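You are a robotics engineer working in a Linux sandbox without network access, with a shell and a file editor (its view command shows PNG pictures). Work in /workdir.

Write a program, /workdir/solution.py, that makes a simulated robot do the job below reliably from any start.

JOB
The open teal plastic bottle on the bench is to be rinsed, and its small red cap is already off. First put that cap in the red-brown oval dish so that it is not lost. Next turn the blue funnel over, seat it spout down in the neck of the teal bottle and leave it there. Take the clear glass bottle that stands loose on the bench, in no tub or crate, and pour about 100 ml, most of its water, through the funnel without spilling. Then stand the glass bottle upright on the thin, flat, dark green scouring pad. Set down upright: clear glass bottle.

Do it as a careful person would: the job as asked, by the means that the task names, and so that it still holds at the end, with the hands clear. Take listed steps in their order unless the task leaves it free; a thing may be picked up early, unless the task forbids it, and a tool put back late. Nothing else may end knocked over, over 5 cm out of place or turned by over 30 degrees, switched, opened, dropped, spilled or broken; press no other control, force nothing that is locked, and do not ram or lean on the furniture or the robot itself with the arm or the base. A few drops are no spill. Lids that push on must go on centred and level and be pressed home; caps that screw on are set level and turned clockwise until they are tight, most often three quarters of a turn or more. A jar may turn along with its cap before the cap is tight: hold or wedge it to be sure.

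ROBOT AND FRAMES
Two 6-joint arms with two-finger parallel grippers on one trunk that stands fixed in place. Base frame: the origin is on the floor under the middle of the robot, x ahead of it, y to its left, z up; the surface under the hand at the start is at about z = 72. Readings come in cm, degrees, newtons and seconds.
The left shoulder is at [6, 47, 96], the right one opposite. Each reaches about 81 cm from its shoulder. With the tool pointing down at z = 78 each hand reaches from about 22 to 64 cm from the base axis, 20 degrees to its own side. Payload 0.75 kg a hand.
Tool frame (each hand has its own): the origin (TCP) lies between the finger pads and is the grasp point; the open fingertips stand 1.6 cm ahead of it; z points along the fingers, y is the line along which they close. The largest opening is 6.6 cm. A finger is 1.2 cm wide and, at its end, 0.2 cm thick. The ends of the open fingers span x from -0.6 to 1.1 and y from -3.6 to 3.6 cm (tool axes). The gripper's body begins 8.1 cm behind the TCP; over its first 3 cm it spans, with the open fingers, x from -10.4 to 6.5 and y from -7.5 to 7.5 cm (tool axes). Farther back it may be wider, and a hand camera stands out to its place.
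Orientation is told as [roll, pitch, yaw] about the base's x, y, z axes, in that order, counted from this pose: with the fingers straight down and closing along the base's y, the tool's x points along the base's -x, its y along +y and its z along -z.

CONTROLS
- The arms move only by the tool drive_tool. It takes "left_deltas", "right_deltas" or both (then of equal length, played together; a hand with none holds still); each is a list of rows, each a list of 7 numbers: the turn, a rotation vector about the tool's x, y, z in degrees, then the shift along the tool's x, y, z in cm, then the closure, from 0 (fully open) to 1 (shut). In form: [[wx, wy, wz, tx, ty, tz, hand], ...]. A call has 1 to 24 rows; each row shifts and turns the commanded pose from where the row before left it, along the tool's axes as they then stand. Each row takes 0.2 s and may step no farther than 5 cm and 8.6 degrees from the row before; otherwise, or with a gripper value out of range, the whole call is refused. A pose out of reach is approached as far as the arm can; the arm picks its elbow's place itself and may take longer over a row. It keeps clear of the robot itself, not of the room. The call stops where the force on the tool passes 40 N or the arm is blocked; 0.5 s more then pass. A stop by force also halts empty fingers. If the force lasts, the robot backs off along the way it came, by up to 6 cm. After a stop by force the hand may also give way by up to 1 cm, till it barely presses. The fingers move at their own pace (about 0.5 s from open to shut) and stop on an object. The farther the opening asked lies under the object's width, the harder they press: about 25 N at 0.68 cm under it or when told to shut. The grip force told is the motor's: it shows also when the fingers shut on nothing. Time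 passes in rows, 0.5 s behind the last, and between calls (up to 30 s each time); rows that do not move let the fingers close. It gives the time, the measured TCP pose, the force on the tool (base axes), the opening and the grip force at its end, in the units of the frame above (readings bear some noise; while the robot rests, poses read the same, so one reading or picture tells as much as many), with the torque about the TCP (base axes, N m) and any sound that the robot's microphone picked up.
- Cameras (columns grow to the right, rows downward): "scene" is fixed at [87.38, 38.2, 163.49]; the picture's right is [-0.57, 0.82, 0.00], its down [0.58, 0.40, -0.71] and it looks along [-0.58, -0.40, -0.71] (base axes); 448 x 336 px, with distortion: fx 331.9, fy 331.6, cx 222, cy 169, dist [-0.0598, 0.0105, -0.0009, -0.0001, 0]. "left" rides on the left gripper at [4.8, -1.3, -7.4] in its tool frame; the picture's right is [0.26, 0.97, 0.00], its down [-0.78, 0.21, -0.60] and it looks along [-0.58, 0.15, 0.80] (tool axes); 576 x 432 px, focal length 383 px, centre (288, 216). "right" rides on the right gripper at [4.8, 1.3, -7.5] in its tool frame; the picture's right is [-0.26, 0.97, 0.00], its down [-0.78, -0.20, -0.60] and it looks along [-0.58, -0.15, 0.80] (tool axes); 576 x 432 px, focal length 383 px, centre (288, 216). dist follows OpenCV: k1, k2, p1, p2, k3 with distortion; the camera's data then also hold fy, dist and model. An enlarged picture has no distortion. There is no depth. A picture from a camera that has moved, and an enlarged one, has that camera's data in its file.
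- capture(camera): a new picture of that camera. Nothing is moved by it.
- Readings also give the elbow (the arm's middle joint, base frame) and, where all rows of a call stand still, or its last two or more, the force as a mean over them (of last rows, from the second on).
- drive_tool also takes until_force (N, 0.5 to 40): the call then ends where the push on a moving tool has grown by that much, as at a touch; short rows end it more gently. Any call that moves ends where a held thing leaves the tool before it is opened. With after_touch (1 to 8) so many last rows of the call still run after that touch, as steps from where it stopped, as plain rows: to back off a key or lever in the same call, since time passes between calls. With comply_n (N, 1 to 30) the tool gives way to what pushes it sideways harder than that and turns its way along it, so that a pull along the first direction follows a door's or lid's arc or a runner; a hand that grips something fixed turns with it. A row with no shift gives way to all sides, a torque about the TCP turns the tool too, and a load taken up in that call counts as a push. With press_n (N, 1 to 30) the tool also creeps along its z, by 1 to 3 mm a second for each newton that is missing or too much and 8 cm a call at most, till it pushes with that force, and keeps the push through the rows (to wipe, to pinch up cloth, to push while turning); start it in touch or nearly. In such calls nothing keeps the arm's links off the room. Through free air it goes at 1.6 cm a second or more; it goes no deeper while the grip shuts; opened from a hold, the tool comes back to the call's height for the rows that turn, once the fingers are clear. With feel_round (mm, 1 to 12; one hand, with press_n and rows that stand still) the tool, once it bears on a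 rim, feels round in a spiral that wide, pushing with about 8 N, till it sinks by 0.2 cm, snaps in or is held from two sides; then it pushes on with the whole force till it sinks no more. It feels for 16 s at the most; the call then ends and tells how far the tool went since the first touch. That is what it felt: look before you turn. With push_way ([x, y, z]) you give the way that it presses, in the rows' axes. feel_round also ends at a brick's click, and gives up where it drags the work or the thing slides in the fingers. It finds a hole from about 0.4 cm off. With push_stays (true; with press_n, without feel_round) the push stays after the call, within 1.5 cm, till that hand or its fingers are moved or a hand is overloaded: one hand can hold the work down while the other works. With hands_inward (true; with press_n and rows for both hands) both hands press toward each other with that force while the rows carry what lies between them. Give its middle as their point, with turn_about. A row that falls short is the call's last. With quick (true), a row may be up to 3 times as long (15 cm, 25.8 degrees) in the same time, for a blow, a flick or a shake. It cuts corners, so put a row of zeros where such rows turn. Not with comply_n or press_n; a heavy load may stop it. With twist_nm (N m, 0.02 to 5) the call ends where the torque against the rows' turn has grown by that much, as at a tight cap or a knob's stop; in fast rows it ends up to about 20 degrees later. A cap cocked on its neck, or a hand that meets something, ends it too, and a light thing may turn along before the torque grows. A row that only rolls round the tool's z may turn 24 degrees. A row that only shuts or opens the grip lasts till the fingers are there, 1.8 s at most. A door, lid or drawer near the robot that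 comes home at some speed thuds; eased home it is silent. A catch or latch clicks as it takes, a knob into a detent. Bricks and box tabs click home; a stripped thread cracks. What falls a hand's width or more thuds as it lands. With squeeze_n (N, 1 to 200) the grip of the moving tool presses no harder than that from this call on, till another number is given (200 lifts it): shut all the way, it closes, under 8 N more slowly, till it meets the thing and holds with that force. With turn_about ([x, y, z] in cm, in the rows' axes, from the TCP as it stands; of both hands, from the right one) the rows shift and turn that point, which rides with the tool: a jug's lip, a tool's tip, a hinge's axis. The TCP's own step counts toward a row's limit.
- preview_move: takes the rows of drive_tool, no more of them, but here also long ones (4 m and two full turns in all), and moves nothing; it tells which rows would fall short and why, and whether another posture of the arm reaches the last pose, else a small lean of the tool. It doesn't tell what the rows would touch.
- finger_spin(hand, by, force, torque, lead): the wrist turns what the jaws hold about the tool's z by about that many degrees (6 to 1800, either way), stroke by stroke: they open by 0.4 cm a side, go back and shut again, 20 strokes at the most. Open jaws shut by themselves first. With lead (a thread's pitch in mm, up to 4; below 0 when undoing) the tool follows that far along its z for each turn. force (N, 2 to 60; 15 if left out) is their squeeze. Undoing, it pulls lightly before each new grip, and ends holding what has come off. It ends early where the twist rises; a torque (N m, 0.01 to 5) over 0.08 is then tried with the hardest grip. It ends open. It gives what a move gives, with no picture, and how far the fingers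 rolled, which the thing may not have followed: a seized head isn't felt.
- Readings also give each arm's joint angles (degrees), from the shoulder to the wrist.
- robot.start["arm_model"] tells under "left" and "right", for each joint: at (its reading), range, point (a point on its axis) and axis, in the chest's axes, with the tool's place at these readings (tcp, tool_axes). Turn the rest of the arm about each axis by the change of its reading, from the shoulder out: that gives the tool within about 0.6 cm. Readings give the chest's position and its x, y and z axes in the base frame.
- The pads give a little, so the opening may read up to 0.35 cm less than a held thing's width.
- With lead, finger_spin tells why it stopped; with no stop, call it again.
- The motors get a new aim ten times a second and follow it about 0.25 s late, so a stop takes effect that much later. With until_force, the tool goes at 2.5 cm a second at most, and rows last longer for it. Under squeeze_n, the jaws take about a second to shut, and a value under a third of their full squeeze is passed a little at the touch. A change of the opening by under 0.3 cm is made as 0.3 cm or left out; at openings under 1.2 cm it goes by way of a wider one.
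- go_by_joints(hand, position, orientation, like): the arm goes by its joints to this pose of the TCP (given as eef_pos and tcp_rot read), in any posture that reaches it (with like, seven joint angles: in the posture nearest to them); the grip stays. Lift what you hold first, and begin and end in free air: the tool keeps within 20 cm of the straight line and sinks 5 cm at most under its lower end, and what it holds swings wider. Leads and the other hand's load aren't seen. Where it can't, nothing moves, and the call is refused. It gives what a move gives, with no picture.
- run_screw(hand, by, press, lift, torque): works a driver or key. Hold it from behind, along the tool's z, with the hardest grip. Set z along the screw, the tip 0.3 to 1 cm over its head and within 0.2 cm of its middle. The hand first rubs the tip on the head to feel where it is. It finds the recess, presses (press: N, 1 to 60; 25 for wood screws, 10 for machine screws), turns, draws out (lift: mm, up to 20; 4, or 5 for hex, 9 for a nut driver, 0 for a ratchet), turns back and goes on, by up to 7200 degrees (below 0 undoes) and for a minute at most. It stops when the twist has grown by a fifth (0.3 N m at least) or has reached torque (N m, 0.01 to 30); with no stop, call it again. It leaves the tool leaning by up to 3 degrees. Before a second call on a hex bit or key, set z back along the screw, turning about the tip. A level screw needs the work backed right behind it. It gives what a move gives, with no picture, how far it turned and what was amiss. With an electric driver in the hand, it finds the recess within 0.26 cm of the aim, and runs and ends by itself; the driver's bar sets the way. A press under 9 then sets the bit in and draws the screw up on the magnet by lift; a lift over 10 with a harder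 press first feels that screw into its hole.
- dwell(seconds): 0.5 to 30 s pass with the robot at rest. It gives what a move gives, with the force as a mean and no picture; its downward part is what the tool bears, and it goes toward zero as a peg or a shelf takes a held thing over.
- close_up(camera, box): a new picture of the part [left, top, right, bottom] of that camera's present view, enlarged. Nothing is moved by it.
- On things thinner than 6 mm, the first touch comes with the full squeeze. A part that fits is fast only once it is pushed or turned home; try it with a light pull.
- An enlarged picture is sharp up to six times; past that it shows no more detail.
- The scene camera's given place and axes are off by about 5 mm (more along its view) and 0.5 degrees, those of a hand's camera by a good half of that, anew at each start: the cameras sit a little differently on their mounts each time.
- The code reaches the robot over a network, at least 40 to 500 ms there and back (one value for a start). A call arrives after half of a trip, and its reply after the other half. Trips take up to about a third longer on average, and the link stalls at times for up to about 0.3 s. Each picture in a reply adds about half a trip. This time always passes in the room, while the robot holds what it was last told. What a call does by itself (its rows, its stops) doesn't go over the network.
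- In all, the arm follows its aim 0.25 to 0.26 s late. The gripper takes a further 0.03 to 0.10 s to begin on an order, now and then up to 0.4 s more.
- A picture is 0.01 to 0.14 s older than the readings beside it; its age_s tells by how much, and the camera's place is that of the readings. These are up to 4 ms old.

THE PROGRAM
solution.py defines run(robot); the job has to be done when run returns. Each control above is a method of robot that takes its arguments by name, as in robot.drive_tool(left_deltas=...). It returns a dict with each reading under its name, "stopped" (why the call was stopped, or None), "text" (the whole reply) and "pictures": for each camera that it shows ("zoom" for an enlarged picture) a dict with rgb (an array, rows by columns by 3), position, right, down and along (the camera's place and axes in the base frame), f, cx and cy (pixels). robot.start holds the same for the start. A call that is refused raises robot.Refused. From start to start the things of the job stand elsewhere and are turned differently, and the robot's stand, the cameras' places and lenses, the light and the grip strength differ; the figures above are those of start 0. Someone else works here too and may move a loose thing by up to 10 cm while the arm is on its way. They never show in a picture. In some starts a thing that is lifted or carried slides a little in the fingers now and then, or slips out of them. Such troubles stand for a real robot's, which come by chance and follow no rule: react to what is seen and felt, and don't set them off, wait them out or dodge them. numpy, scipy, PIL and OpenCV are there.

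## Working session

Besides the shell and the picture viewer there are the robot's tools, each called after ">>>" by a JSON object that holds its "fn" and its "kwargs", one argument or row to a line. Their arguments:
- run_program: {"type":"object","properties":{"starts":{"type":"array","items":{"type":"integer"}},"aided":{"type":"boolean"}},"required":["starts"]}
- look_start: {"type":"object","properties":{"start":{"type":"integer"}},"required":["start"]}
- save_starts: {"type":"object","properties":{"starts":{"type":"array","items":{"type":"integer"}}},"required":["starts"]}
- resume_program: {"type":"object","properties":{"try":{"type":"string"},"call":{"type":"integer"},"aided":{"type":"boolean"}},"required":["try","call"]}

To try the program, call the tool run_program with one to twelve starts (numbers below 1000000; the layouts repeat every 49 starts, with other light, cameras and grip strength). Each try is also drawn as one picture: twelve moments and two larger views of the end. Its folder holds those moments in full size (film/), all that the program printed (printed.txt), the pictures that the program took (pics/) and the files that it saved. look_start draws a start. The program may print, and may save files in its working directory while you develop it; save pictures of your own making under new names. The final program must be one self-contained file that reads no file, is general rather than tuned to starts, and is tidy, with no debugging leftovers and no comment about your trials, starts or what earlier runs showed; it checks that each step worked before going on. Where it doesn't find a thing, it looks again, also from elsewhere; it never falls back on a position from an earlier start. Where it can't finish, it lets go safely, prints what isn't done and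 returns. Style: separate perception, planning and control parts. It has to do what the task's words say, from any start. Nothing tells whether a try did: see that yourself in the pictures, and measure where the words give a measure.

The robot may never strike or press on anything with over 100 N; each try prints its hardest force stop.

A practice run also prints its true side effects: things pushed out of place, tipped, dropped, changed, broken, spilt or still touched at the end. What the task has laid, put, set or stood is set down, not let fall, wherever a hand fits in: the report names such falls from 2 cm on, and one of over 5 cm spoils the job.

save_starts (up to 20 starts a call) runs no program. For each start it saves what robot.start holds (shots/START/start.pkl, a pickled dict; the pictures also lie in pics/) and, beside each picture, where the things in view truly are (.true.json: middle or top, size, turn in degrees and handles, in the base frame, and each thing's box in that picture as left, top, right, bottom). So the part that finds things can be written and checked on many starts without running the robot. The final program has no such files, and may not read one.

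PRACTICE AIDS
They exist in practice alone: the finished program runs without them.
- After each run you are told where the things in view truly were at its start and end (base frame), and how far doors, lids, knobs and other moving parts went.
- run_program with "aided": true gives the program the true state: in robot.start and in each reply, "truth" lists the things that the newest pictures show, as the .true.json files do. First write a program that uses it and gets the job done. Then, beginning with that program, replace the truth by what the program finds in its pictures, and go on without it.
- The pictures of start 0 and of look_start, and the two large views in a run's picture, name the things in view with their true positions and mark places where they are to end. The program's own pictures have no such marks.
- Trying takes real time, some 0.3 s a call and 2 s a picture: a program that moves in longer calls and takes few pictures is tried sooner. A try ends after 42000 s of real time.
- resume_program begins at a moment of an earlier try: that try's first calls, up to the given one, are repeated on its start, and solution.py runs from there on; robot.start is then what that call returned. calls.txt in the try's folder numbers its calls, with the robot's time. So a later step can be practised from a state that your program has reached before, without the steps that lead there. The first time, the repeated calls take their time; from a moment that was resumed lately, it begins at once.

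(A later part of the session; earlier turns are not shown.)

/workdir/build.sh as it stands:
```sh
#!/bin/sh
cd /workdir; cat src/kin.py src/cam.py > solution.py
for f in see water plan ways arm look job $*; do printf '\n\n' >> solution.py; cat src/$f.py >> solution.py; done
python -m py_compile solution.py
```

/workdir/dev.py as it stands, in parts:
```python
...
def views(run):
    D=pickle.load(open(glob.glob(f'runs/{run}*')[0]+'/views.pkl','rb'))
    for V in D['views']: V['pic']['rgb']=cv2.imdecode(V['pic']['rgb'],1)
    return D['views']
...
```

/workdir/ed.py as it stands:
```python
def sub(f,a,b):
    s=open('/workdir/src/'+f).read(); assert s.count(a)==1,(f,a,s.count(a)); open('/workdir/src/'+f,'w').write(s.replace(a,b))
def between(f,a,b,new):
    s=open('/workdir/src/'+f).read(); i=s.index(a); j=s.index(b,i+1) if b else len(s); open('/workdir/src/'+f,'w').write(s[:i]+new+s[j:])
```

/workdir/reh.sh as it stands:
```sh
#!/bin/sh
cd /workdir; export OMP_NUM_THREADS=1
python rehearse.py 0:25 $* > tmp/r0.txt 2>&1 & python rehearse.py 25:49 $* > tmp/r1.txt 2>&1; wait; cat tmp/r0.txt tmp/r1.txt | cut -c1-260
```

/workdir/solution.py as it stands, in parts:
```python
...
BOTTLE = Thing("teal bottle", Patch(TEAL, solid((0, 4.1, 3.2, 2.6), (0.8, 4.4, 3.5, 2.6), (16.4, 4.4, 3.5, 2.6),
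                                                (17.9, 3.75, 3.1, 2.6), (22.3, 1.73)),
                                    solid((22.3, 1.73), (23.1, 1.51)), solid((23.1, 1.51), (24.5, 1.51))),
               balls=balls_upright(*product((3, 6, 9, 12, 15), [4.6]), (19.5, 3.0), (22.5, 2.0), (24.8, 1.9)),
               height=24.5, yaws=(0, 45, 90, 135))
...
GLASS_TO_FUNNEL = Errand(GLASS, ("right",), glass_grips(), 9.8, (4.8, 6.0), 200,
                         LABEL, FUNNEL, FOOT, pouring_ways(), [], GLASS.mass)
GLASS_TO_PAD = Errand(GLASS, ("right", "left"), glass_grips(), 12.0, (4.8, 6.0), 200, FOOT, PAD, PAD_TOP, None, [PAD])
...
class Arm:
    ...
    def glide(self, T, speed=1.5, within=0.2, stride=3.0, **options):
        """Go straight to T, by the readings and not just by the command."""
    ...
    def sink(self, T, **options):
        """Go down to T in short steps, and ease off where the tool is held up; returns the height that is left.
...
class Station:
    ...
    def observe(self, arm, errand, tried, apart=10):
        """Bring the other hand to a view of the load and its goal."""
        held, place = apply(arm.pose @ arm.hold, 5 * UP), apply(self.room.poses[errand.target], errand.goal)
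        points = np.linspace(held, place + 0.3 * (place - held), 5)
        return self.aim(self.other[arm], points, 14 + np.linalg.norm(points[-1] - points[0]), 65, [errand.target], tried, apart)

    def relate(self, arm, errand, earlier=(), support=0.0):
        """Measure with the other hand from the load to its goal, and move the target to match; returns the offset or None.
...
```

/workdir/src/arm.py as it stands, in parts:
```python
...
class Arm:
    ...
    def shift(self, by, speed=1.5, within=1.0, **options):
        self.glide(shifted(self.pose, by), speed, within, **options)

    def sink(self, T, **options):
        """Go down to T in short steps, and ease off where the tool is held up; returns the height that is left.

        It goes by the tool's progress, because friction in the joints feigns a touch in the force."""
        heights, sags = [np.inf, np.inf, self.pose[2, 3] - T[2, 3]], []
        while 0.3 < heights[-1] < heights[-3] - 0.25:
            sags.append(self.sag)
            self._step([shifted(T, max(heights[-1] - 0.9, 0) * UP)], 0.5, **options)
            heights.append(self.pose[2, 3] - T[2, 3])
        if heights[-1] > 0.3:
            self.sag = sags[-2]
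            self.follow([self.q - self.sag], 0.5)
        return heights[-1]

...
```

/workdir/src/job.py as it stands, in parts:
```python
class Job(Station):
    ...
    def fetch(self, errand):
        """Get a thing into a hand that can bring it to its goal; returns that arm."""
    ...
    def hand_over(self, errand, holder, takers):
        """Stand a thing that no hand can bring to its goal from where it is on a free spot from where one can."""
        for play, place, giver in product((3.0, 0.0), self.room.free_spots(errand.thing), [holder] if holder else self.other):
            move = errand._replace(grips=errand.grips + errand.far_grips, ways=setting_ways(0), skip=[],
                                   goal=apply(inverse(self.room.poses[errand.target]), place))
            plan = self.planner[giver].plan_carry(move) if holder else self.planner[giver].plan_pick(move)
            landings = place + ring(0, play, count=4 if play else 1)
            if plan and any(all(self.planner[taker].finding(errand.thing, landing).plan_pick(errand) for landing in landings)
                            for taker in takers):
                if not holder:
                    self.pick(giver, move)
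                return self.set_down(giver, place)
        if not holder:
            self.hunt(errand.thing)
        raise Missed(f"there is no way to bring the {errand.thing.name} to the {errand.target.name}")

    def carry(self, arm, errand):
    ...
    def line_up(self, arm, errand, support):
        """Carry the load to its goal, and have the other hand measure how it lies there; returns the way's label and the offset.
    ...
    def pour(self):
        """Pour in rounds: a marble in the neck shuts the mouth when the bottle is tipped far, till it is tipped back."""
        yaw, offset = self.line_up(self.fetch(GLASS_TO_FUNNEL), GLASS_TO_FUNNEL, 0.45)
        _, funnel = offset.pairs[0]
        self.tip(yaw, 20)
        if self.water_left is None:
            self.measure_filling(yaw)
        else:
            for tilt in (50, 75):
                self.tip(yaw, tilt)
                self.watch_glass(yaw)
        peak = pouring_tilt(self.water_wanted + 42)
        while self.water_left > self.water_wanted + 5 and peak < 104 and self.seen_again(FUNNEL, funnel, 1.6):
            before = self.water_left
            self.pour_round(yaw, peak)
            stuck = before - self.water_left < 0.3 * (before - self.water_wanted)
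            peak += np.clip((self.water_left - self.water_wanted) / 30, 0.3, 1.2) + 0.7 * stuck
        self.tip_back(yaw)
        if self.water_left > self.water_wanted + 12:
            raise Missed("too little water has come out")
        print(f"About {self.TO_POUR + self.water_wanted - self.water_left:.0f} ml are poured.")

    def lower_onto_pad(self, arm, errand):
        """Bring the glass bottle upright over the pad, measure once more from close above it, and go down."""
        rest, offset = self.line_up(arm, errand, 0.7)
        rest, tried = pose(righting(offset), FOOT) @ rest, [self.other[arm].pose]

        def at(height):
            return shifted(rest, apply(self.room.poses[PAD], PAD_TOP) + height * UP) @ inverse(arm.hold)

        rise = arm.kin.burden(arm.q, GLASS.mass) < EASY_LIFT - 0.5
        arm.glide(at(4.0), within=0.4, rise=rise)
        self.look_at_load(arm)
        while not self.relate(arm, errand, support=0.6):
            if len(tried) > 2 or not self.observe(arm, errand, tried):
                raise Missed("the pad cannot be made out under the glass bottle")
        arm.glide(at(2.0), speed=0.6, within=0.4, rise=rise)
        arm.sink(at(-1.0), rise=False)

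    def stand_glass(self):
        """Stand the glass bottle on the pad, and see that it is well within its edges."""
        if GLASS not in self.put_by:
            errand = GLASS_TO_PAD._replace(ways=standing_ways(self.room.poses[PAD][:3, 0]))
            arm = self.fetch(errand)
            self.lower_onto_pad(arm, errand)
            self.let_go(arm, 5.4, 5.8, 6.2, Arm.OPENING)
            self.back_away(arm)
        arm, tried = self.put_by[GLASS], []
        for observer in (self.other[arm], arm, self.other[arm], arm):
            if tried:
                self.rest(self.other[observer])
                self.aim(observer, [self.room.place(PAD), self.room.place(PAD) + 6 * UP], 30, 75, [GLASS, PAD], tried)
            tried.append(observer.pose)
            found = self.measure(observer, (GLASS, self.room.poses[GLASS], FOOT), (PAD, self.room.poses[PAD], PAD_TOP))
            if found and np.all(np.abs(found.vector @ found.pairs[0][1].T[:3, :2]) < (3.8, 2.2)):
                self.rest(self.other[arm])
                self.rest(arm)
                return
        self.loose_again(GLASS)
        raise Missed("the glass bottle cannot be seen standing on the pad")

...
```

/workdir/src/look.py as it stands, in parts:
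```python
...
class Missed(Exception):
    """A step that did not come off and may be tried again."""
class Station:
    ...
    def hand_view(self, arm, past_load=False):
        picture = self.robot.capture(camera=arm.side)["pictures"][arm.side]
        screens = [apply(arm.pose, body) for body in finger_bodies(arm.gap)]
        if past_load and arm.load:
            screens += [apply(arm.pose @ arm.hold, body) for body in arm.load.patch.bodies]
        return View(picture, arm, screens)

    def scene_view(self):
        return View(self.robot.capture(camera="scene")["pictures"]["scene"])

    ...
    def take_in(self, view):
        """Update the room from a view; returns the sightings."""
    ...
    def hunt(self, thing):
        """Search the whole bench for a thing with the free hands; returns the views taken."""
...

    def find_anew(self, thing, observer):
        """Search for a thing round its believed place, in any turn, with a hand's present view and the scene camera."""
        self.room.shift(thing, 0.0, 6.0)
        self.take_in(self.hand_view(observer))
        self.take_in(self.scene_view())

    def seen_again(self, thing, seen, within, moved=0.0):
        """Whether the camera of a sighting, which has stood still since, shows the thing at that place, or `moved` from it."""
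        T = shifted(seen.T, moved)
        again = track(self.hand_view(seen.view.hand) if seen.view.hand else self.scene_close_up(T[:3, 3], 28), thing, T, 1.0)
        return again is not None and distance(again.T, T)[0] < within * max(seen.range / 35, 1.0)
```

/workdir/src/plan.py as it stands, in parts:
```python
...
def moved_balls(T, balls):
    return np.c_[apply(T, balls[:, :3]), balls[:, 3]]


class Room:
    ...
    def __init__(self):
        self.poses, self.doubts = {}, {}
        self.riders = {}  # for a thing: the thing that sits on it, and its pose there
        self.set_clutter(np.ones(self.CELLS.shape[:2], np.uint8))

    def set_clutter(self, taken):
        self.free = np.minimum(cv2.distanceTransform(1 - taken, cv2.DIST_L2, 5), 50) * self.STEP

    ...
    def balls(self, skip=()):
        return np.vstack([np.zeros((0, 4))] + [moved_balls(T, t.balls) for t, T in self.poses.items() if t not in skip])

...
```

```bash
cd /workdir && cat > tmp/e12.py <<'E'
from ed import *
between('look.py','    def find_anew(','    def seen_again','''    def find_anew(self, thing, *observers):
        """Search for a thing round its believed place, in any turn, with the scene camera and these hands' present views."""
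        self.room.shift(thing, 0.0, 6.0)
        for view in [self.hand_view(arm) for arm in observers] + [self.scene_view()]:
            self.take_in(view)

''')
sub('plan.py','''        self.set_clutter(np.ones(''','''        self.slack = 0.0  # cm taken off the things' generous balls where there is no way otherwise
        self.set_clutter(np.ones(''')
sub('plan.py','''        return np.vstack([np.zeros((0, 4))] + [moved_balls(T, t.balls) for t, T in self.poses.items() if t not in skip])''',
'''        balls = [moved_balls(T, thing.balls) for thing, T in self.poses.items() if thing not in skip]
        return np.vstack([np.zeros((0, 4)), *balls]) - [0, 0, 0, self.slack]''')
sub('job.py','''            self.hunt(errand.thing)
        raise Missed(''','''            self.hunt(errand.thing)
        self.room.slack = min(self.room.slack + 0.7, 1.4)
        raise Missed(''')
sub('job.py','''        yaw, offset = self.line_up(self.fetch(GLASS_TO_FUNNEL)''','''        self.find_anew(BOTTLE)
        yaw, offset = self.line_up(self.fetch(GLASS_TO_FUNNEL)''')
sub('job.py','''            errand = GLASS_TO_PAD._replace(''','''            self.find_anew(BOTTLE)
            errand = GLASS_TO_PAD._replace(''')
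sub('arm.py',"heights[-1] - 0.9, 0)","heights[-1] - 0.8, 0)")
E
PYTHONPATH=. python tmp/e12.py; ./build.sh && awk 'length>130' solution.py; grep -v "  plan\|spot\|track" runs/047_start317/trace.txt | awk '/seat_funnel/{f=1} /\] pour/{exit} f' | cut -c1-140; for p in 49.5,-5.8 51,-5.8 52,-6; do python rehearse.py 29 put=29,teal,$p | head -1 | cut -c1-300; done
```

```text
[143s c70] seat_funnel
[148s c71] pick left funnel
[148s c71] inspect left funnel
[163s c74] close_in left funnel   
  v24 c93 in hand funnel: height 9.34 slide -0.23 gap 1.78
[190s c93] line_up left funnel 
  v25 c97 in hand funnel: height 9.11 slide 0.4 gap 1.7
[204s c97] set_down left 
  v26 c98 in hand funnel: height 9.51 slide -0.03 gap 1.7
  v27 c102 in hand funnel: height 9.49 slide 0.84 gap 1.66
  SINK left 2.34 foot z 70.3 z/Fz 89.4/7 88.7/6 88.0/8 87.0/6 86.1/8 85.2/8 84.6/8 83.5/9 82.7/8 81.7/9 81.2/9 80.7/11 80.6/16 80.6/14 80.6/
[242s c117] let_go left    
Trying again: the funnel has slid in the fingers.
[252s c122] seat_funnel
[262s c124] pick left funnel
[262s c124] inspect left funnel
[276s c127] close_in left funnel   
  v33 c150 in hand funnel: height 9.21 slide -0.19 gap 1.81
[307s c150] line_up left funnel 
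  v34 c154 in hand funnel: height 9.02 slide -0.02 gap 1.81
  OFFSET funnel -> teal bottle [-0.45  0.17 -6.46] expected [-0.01  0.29 -6.75]
  OFFSET funnel -> teal bottle [ 0.11  0.08 -3.7 ] expected [ 0.06 -0.01 -3.52]
  SINK left 0.04 foot z 109.3 z/Fz 102.0/5 101.2/5 100.3/5
  still there True (0.85, array([ 0.16,  0.15, -3.46]))
  still there True (1.5,)
[339s c168] let_go left        
  OFFSET funnel -> teal bottle [-0.28 -0.12  3.76] expected [-0.    0.    3.75]
29 ok  376s llr  things 0.0 r:back_away (15)
29 ok  433s llrl  things 0.7 l:back_away (24)
29 ok  505s llrl short 1 things -0.8 l:stand_glass; LIFT 14.3 l:recover Trying again: there is no way to bring the glass bottle to the scouring pad. The left arm stopped: a pose was out of reach. (81)Exception ignored on flushing sys.stdout:
BrokenPipeError: [Errno 32] Broken pipe
```

```bash
cd /workdir && ./build.sh hook; mkdir -p old/v11 && cp src/*.py old/v11/; time ./reh.sh q move seed=8
```

```text
 1 ok  374s mllr   Trying again: the dish is not where it was. ('moved', 'oval dish', 13, [4.4, 2.6]) (20)
 8 ok  406s lmlr  things 0.8 r:stand_glass ('moved', 'scouring pad', 42, [-7.1, -5.6]) (18)
10 ok  450s lmrrr  things -0.9 r:stand_glass; LIFT 11.6 r:pick/glass Trying again: there is no way to bring the glass bottle to the scouring pad. Trying again: there is no way to bring the glass bottle to the scouring pad. ('moved', 'teal bottle', 55, [7.5, 0.
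11 ok  368s llmr  LIFT 12.3 r:tip ('moved', 'glass bottle', 67, [-4.5, 4.7]) (12)
12 ok  378s mllr   Trying again: the dish is not where it was. ('moved', 'oval dish', 22, [-6.9, 4.3]) (12)
13 ok  383s llmr  LIFT 11.8 r:line_up/glass ('moved', 'glass bottle', 74, [0.3, 9.2]) (16)
16 ok  369s mllr  LIFT 11.3 r:tip Trying again: the dish is not where it was. ('moved', 'oval dish', 11, [-5.3, 5.7]) (15)
19 ok  464s llrmr  LIFT 12.5 r:pick/glass Trying again: the glass bottle cannot be seen standing on the pad. ('moved', 'glass bottle', 191, [-4.4, 8.6]) (20)
20 ok  376s mllr   Trying again: the dish is not where it was. ('moved', 'oval dish', 20, [5.8, -2.9]) (13)
23 ok  374s mllr   Trying again: the dish is not where it was. ('moved', 'oval dish', 14, [-2.9, -5.8]) (15)
bad 0
25 ok  391s mllr   Trying again: the dish is not where it was. ('moved', 'oval dish', 13, [4.3, 2.6]) (17)
29 BAD 630s llmr  things 0.9 r:stand_glass; LIFT 11.6 r:line_up/glass Trying again: the pad cannot be made out under the glass bottle. Trying again: the pad cannot be made out under the glass bottle. Trying again: the pad cannot be made out under the glass bot
31 ok  388s mllr   Trying again: the dish is not where it was. ('moved', 'oval dish', 8, [-0.3, 9.9]) (15)
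32 ok  374s mllr  things 0.9 r:stand_glass ('moved', 'red cap', 8, [-2.2, -4.3]) (13)
33 ok  372s lmlr  things 0.8 r:stand_glass ('moved', 'teal bottle', 54, [7.5, -2.2]) (15)
34 ok  477s llmrr short 1 things 0.3 r:stand_glass; LIFT 13.8 r:recover The right arm stopped: a pose is out of reach. Trying again: there is no way to bring the glass bottle to the scouring pad. The right arm stopped: a pose was out of reach. ('moved', 'scour
35 ok  371s mllr   Trying again: the dish is not where it was. ('moved', 'oval dish', 13, [3.9, 5.5]) (17)
36 ok  357s mllr   Trying again: the dish is not where it was. ('moved', 'oval dish', 23, [4.0, 7.9]) (14)
38 ok  388s mllr   Trying again: the dish is not where it was. ('moved', 'oval dish', 16, [-3.7, 3.4]) (13)
42 ok  356s mllr   Trying again: the dish is not where it was. ('moved', 'oval dish', 9, [3.9, -1.8]) (14)
45 ok  387s mllr  LIFT 11.6 r:tip ('moved', 'funnel', 23, [-6.7, 3.7]) (15)
bad 1
real	8m28.031s
user	15m45.111s
sys	0m6.249s
```

```bash
cd /workdir && grep "^29\|^34" tmp/r1.txt | grep -o "('moved.*"; python rehearse.py 29 move seed=8 v | awk '/stand_glass/{f=1} f' | head -40 | cut -c1-130
```

```text
('moved', 'scouring pad', 65, [-5.4, -6.9]) (26)
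('moved', 'scouring pad', 125, [-3.0, 7.3]) (100)
[334s c180] stand_glass
[334s c180] rest left
  plan left 0.7 [  0. -11.  78.   0. 112.   0.] [41.4 46.  44.5 37.3 13.2]
[338s c181] rest right
  plan right 19.0 [ 19.  31. 108. -63. -43.  39.] [ 4.7 46.   8.8 25.2  9.7]
[338s c181] line_up right  
[338s c181] rest left
  plan right 19.0 [ 19.  31. 108. -63. -43.  39.] [ 4.7 46.   8.8 25.2  9.7]
  plan left 6.0 [ 76.  46.  57. -40.  62.  76.] [10.9 13.6 17.2 10.7 36. ]
[351s c185] rest left
  plan left 1.6 [  0. -11.  78.   0. 112.   0.] [41.4 46.  44.5 37.3 13.2]
  plan right 17.4 [ 19.  31. 108. -63. -43.  39.] [ 4.7 46.   8.8 25.2  9.7]
  plan left 8.6 [ 68.  31.  59. -16.  70.  40.] [ 9.7 18.6 26.7 20.7 34.6]
[363s c188] rest left
  plan left 1.2 [  0. -11.  78.   0. 112.   0.] [41.4 46.  44.5 37.3 13.2]
  plan right 16.9 [ 19.  31. 108. -63. -43.  39.] [ 4.7 46.   8.8 25.3  9.6]
  plan left 8.0 [ 87.  36.  65. -40.  71.  83.] [21.6 23.1 22.5 11.8 42.9]
[374s c191] rest left
  plan left 1.6 [  0. -11.  78.   0. 112.   0.] [41.4 46.  44.5 37.3 13.2]
  plan right 17.0 [ 19.  31. 108. -63. -43.  39.] [ 4.8 46.   8.8 25.3  9.6]
  plan left 10.2 [ 75.  34. 102. -92.  36. 122.] [12.7 18.5 10.7  4.  38.3]
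[387s c195] rest left
  plan left 2.2 [  0. -11.  78.   0. 112.   0.] [41.4 46.  44.5 37.3 13.2]
  plan right 17.0 [ 19.  31. 108. -63. -43.  39.] [ 4.8 46.   8.8 25.3  9.6]
  plan left 10.8 [104.  41.  79. -59.  73. 115.] [34.  34.3 14.6  3.6 47.6]
  plan left 4.3 [ 28.  46.  63.  42.  57. -82.] [ 7.7 17.6 13.5 27.8 10.8]
  plan left 5.3 [ 16.  29.  81.  43.  64. -92.] [19.2 30.  19.7 31.7 12.3]
Trying again: the pad cannot be made out under the glass bottle.
[412s c205] stand_glass
[412s c205] rest left
  plan left 1.2 [  0. -11.  78.   0. 112.   0.] [41.4 46.  44.5 37.3 13.2]
[417s c206] rest right
  plan right 17.3 [ 19.  31. 108. -63. -43.  39.] [ 4.8 46.   8.7 25.3  9.6]
[417s c206] line_up right  
[417s c206] rest left
  plan right 17.3 [ 19.  31. 108. -63. -43.  39.] [ 4.8 46.   8.7 25.3  9.6]
  plan left 6.2 [ 75.  48.  55. -40.  61.  75.] [ 9.6 12.5 16.  10.5 35. ]
[425s c209] rest left
  plan left 1.6 [  0. -11.  78.   0. 112.   0.] [41.4 46.  44.5 37.3 13.2]
  plan right 17.0 [ 19.  31. 108. -63. -43.  39.] [ 4.7 46.   8.7 25.3  9.6]
```

```bash
cd /workdir && cat > tmp/e13.py <<'E'
from ed import *
between('job.py','        while not self.relate(arm, errand, support=0.6):','    def stand_glass','''        while not self.relate(arm, errand, support=0.6 if len(tried) < 3 else 0.0):
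            if len(tried) == 3:
                raise Missed("the pad cannot be made out under the glass bottle")
            self.observe(arm, errand, tried)
        arm.glide(at(2.0), speed=0.6, within=0.4, rise=rise)
        arm.sink(at(-4.0), rise=False)

''')
sub('job.py',"and go down.","and go down till it stands.")
E
PYTHONPATH=. python tmp/e13.py; ./build.sh && awk 'length>130' solution.py; python rehearse.py 29 move seed=8 | cut -c1-250; ./build.sh hook; cp src/*.py old/v11/
```

```text
29 ok  464s llmr  things 0.4 r:stand_glass ('moved', 'scouring pad', 65, [-5.4, -6.9]) (17)
bad 0
```

>>> {"fn": "run_program", "kwargs": {
  "starts": [323,325,326,327,328,329,330,331,332,333,334,353]
}}

```text
start 323: the program ran to its end; ended at 973 s after 494 calls; force stops 8, the hardest at 40 N; side effects: scouring pad was pushed out of place; picture: runs/048_start323/film.png
truly, at the start (base frame, cm): lid middle [32.0, 15.0, 73.4], turned -90.0 degrees; soap dish middle [24.3, 38.8, 73.5], turned -81.0 degrees; funnel middle [57.6, 22.7, 78.2], turned 26.0 degrees; thick bleach bottle middle [50.0, -5.8, 85.1], turned -113.0 degrees; dirty bottle middle [44.2, -26.5, 83.4], turned 173.0 degrees; scouring pad middle [61.1, -3.6, 72.3], its own corners [[57.5, 3.5, 72.3], [55.7, -8.8, 72.3], [64.4, -10.7, 72.5], [66.1, 1.7, 72.3]], 100% lying open; clean bottle middle [57.5, -51.6, 84.2], turned 9.0 degrees; clean bottle middle [59.6, -44.7, 84.2], turned 128.0 degrees
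truly, at the end (base frame, cm): 
About 97 ml are poured.
The left arm stopped: a pose is out of reach.
The left arm stopped: stopped in row 6 (left hand): the force on the tool passed its limit
The left arm stopped: stopped in row 6 (left hand): the force on the tool passed its limit
Trying again: the way to the scouring pad is blocked.
The left arm stopped: a pose is out of reach.
The left arm stopped: stopped in row 5 (left hand): the force on the tool passed its limit
Trying again: the way to the scouring pad is blocked.
Not done: stand the glass bottle on the pad.

start 325: the program ran to its end; ended at 449 s after 282 calls; force stops 0; side effects: none; picture: runs/048_start325/film.png
truly, at the start (base frame, cm): lid middle [37.0, 5.0, 73.4], turned -90.0 degrees; soap dish middle [31.7, 28.4, 73.5], turned 108.0 degrees; funnel middle [51.3, 26.3, 78.2], turned 175.0 degrees; thick bleach bottle middle [54.3, -5.8, 85.1], turned 52.0 degrees; dirty bottle middle [29.6, -30.8, 83.4], turned 16.0 degrees; scouring pad middle [66.1, -13.7, 72.3], its own corners [[62.5, -6.5, 72.3], [60.7, -18.9, 72.3], [69.4, -20.7, 72.5], [71.1, -8.3, 72.3]], 100% lying open
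truly, at the end (base frame, cm): 
Trying again: the funnel's spout has not gone into the neck.
About 99 ml are poured.
The job is done.

start 326: the program ran to its end; ended at 454 s after 243 calls; force stops 0; side effects: none; picture: runs/048_start326/film.png
truly, at the start (base frame, cm): 
truly, at the end (base frame, cm): 
About 100 ml are poured.
The job is done.

start 327: the program ran to its end; ended at 395 s after 243 calls; force stops 0; side effects: none; picture: runs/048_start327/film.png
truly, at the start (base frame, cm): lid middle [32.0, 10.0, 73.4], turned -90.0 degrees; soap dish middle [27.3, 27.6, 73.5], turned -6.0 degrees; funnel middle [51.5, 20.1, 78.2], turned -179.0 degrees; thick bleach bottle middle [40.6, -9.9, 85.1], turned -141.0 degrees; dirty bottle middle [44.1, -32.3, 83.4], turned -84.0 degrees; scouring pad middle [61.1, -8.7, 72.3], its own corners [[57.5, -1.5, 72.3], [55.7, -13.9, 72.3], [64.4, -15.7, 72.5], [66.1, -3.3, 72.3]], 100% lying open
truly, at the end (base frame, cm): 
About 98 ml are poured.
The job is done.

start 328: the program ran to its end; ended at 508 s after 295 calls; force stops 0; side effects: none; picture: runs/048_start328/film.png
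truly, at the start (base frame, cm): 
truly, at the end (base frame, cm): 
Trying again: the funnel has slid in the fingers.
About 100 ml are poured.
The job is done.

start 329: the program ran to its end; ended at 424 s after 250 calls; force stops 0; side effects: none; picture: runs/048_start329/film.png
truly, at the start (base frame, cm): 
truly, at the end (base frame, cm): 
truly, parts that move: marble slides from 0 (shut) to 53 (open) mm: -0 at the start, -0 to -0 on the way, -0 at the end
About 101 ml are poured.
The job is done.

start 330: the program ran to its end; ended at 373 s after 239 calls; force stops 0; side effects: none; picture: runs/048_start330/film.png
truly, at the start (base frame, cm): 
truly, at the end (base frame, cm): 
About 97 ml are poured.
The job is done.

start 331: the program ran to its end; ended at 534 s after 263 calls; force stops 0; side effects: none; picture: runs/048_start331/film.png
truly, at the start (base frame, cm): 
truly, at the end (base frame, cm): 
About 104 ml are poured.
Trying again: the way to the scouring pad is blocked.
Trying again: the way to the scouring pad is blocked.
Trying again: the way to the scouring pad is blocked.
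Trying again: the way to the scouring pad is blocked.
The job is done.

start 332: the program ran to its end; ended at 589 s after 340 calls; force stops 2, the hardest at 42 N; side effects: soap dish was pushed out of place; picture: runs/048_start332/film.png
truly, at the start (base frame, cm): 
truly, at the end (base frame, cm): 
truly, parts that move: marble slides from 0 (shut) to 53 (open) mm: -0 at the start, -0 to -0 on the way, -0 at the end
The left arm stopped: stopped in row 2 (left hand): the force on the tool passed its limit
The left arm stopped: stopped in row 2 (left hand): the force on the tool passed its limit
The left arm stopped: the funnel slipped out of the hand.
About 97 ml are poured.
The job is done.

start 333: the program ran to its end; ended at 456 s after 235 calls; force stops 0; side effects: none; picture: runs/048_start333/film.png
truly, at the start (base frame, cm): 
truly, at the end (base frame, cm): 
About 98 ml are poured.
The job is done.

start 334: the program ran to its end; ended at 580 s after 301 calls; force stops 0; side effects: none; picture: runs/048_start334/film.png
truly, at the start (base frame, cm): 
truly, at the end (base frame, cm): 
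Trying again: there is no way to take the funnel to the teal bottle.
The left arm stopped: a pose was out of reach.
About 102 ml are poured.
The job is done.

start 353: the program ran to its end; ended at 475 s after 264 calls; force stops 0; side effects: none; picture: runs/048_start353/film.png
truly, at the start (base frame, cm): 
truly, at the end (base frame, cm): 
Trying again: the funnel's spout is not over the neck.
About 102 ml are poured.
The job is done.
```

```bash
cd /workdir && ls && wc -l src/*.py && ls runs | tail -15
```

```text
__pycache__
build.sh
calib.py
dev.py
ed.py
exp.sh
films.py
g_new.py
mklay.py
multi.py
old
pics
reh.sh
rehearse.py
runs
sheet.py
shots
show.py
showlog.py
sim.py
solution.py
src
start0
t1.py
t2.py
t3.py
t_311.py
t_323.py
t_cap.py
t_cap2.py
t_cap3.py
t_clut.py
t_end.py
t_fall.py
t_force.py
t_force2.py
t_force3.py
t_g.py
t_g10.py
t_g11.py
t_g12.py
t_g2.py
t_g3.py
t_g4.py
t_g5.py
t_g6.py
t_g7.py
t_g8.py
t_g9.py
t_gap.py
t_gdata.py
t_hand.py
t_hold.py
t_ins.py
t_lab.py
t_lean.py
t_map.py
t_map2.py
t_neck.py
t_off.py
t_off2.py
t_pour.py
t_pour2.py
t_r10.py
t_reach.py
t_ring.py
t_rounds.py
t_sc.py
t_scene.py
t_slide.py
t_slide2.py
t_slide3.py
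t_slide4.py
t_tight.py
t_tight2.py
t_track.py
t_truth.py
t_up.py
t_v0.py
t_water.py
t_wide.py
tmp
   143 src/arm.py
    77 src/cam.py
    32 src/e1.py
    22 src/e2.py
    32 src/e3.py
    54 src/e4.py
    14 src/e5.py
    13 src/e6.py
    18 src/e7.py
    21 src/e8.py
    23 src/e9.py
    31 src/exp2.py
    61 src/exp_common.py
    71 src/fit0.py
    29 src/g1.py
   106 src/hook.py
   411 src/job.py
   113 src/kin.py
   172 src/look.py
   331 src/plan.py
   345 src/see.py
    70 src/water.py
    87 src/ways.py
    24 src/x1.py
  2300 total
047_start322
047_start323
047_start324
048_start323
048_start325
048_start326
048_start327
048_start328
048_start329
048_start330
048_start331
048_start332
048_start333
048_start334
048_start353
```

```bash
cd /workdir && cat runs/048_start332/printed.txt; echo ------; cat runs/048_start323/printed.txt; echo -----; cat runs/048_start331/printed.txt; echo ----; cat runs/048_start334/printed.txt
```

```text
The left arm stopped: stopped in row 2 (left hand): the force on the tool passed its limit
The left arm stopped: stopped in row 2 (left hand): the force on the tool passed its limit
The left arm stopped: the funnel slipped out of the hand.
About 97 ml are poured.
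The job is done.
------
About 97 ml are poured.
The left arm stopped: a pose is out of reach.
The left arm stopped: stopped in row 6 (left hand): the force on the tool passed its limit
The left arm stopped: stopped in row 6 (left hand): the force on the tool passed its limit
Trying again: the way to the scouring pad is blocked.
The left arm stopped: a pose is out of reach.
The left arm stopped: stopped in row 5 (left hand): the force on the tool passed its limit
Trying again: the way to the scouring pad is blocked.
Not done: stand the glass bottle on the pad.
-----
About 104 ml are poured.
Trying again: the way to the scouring pad is blocked.
Trying again: the way to the scouring pad is blocked.
Trying again: the way to the scouring pad is blocked.
Trying again: the way to the scouring pad is blocked.
The job is done.
----
Trying again: there is no way to take the funnel to the teal bottle.
The left arm stopped: a pose was out of reach.
About 102 ml are poured.
The job is done.
```

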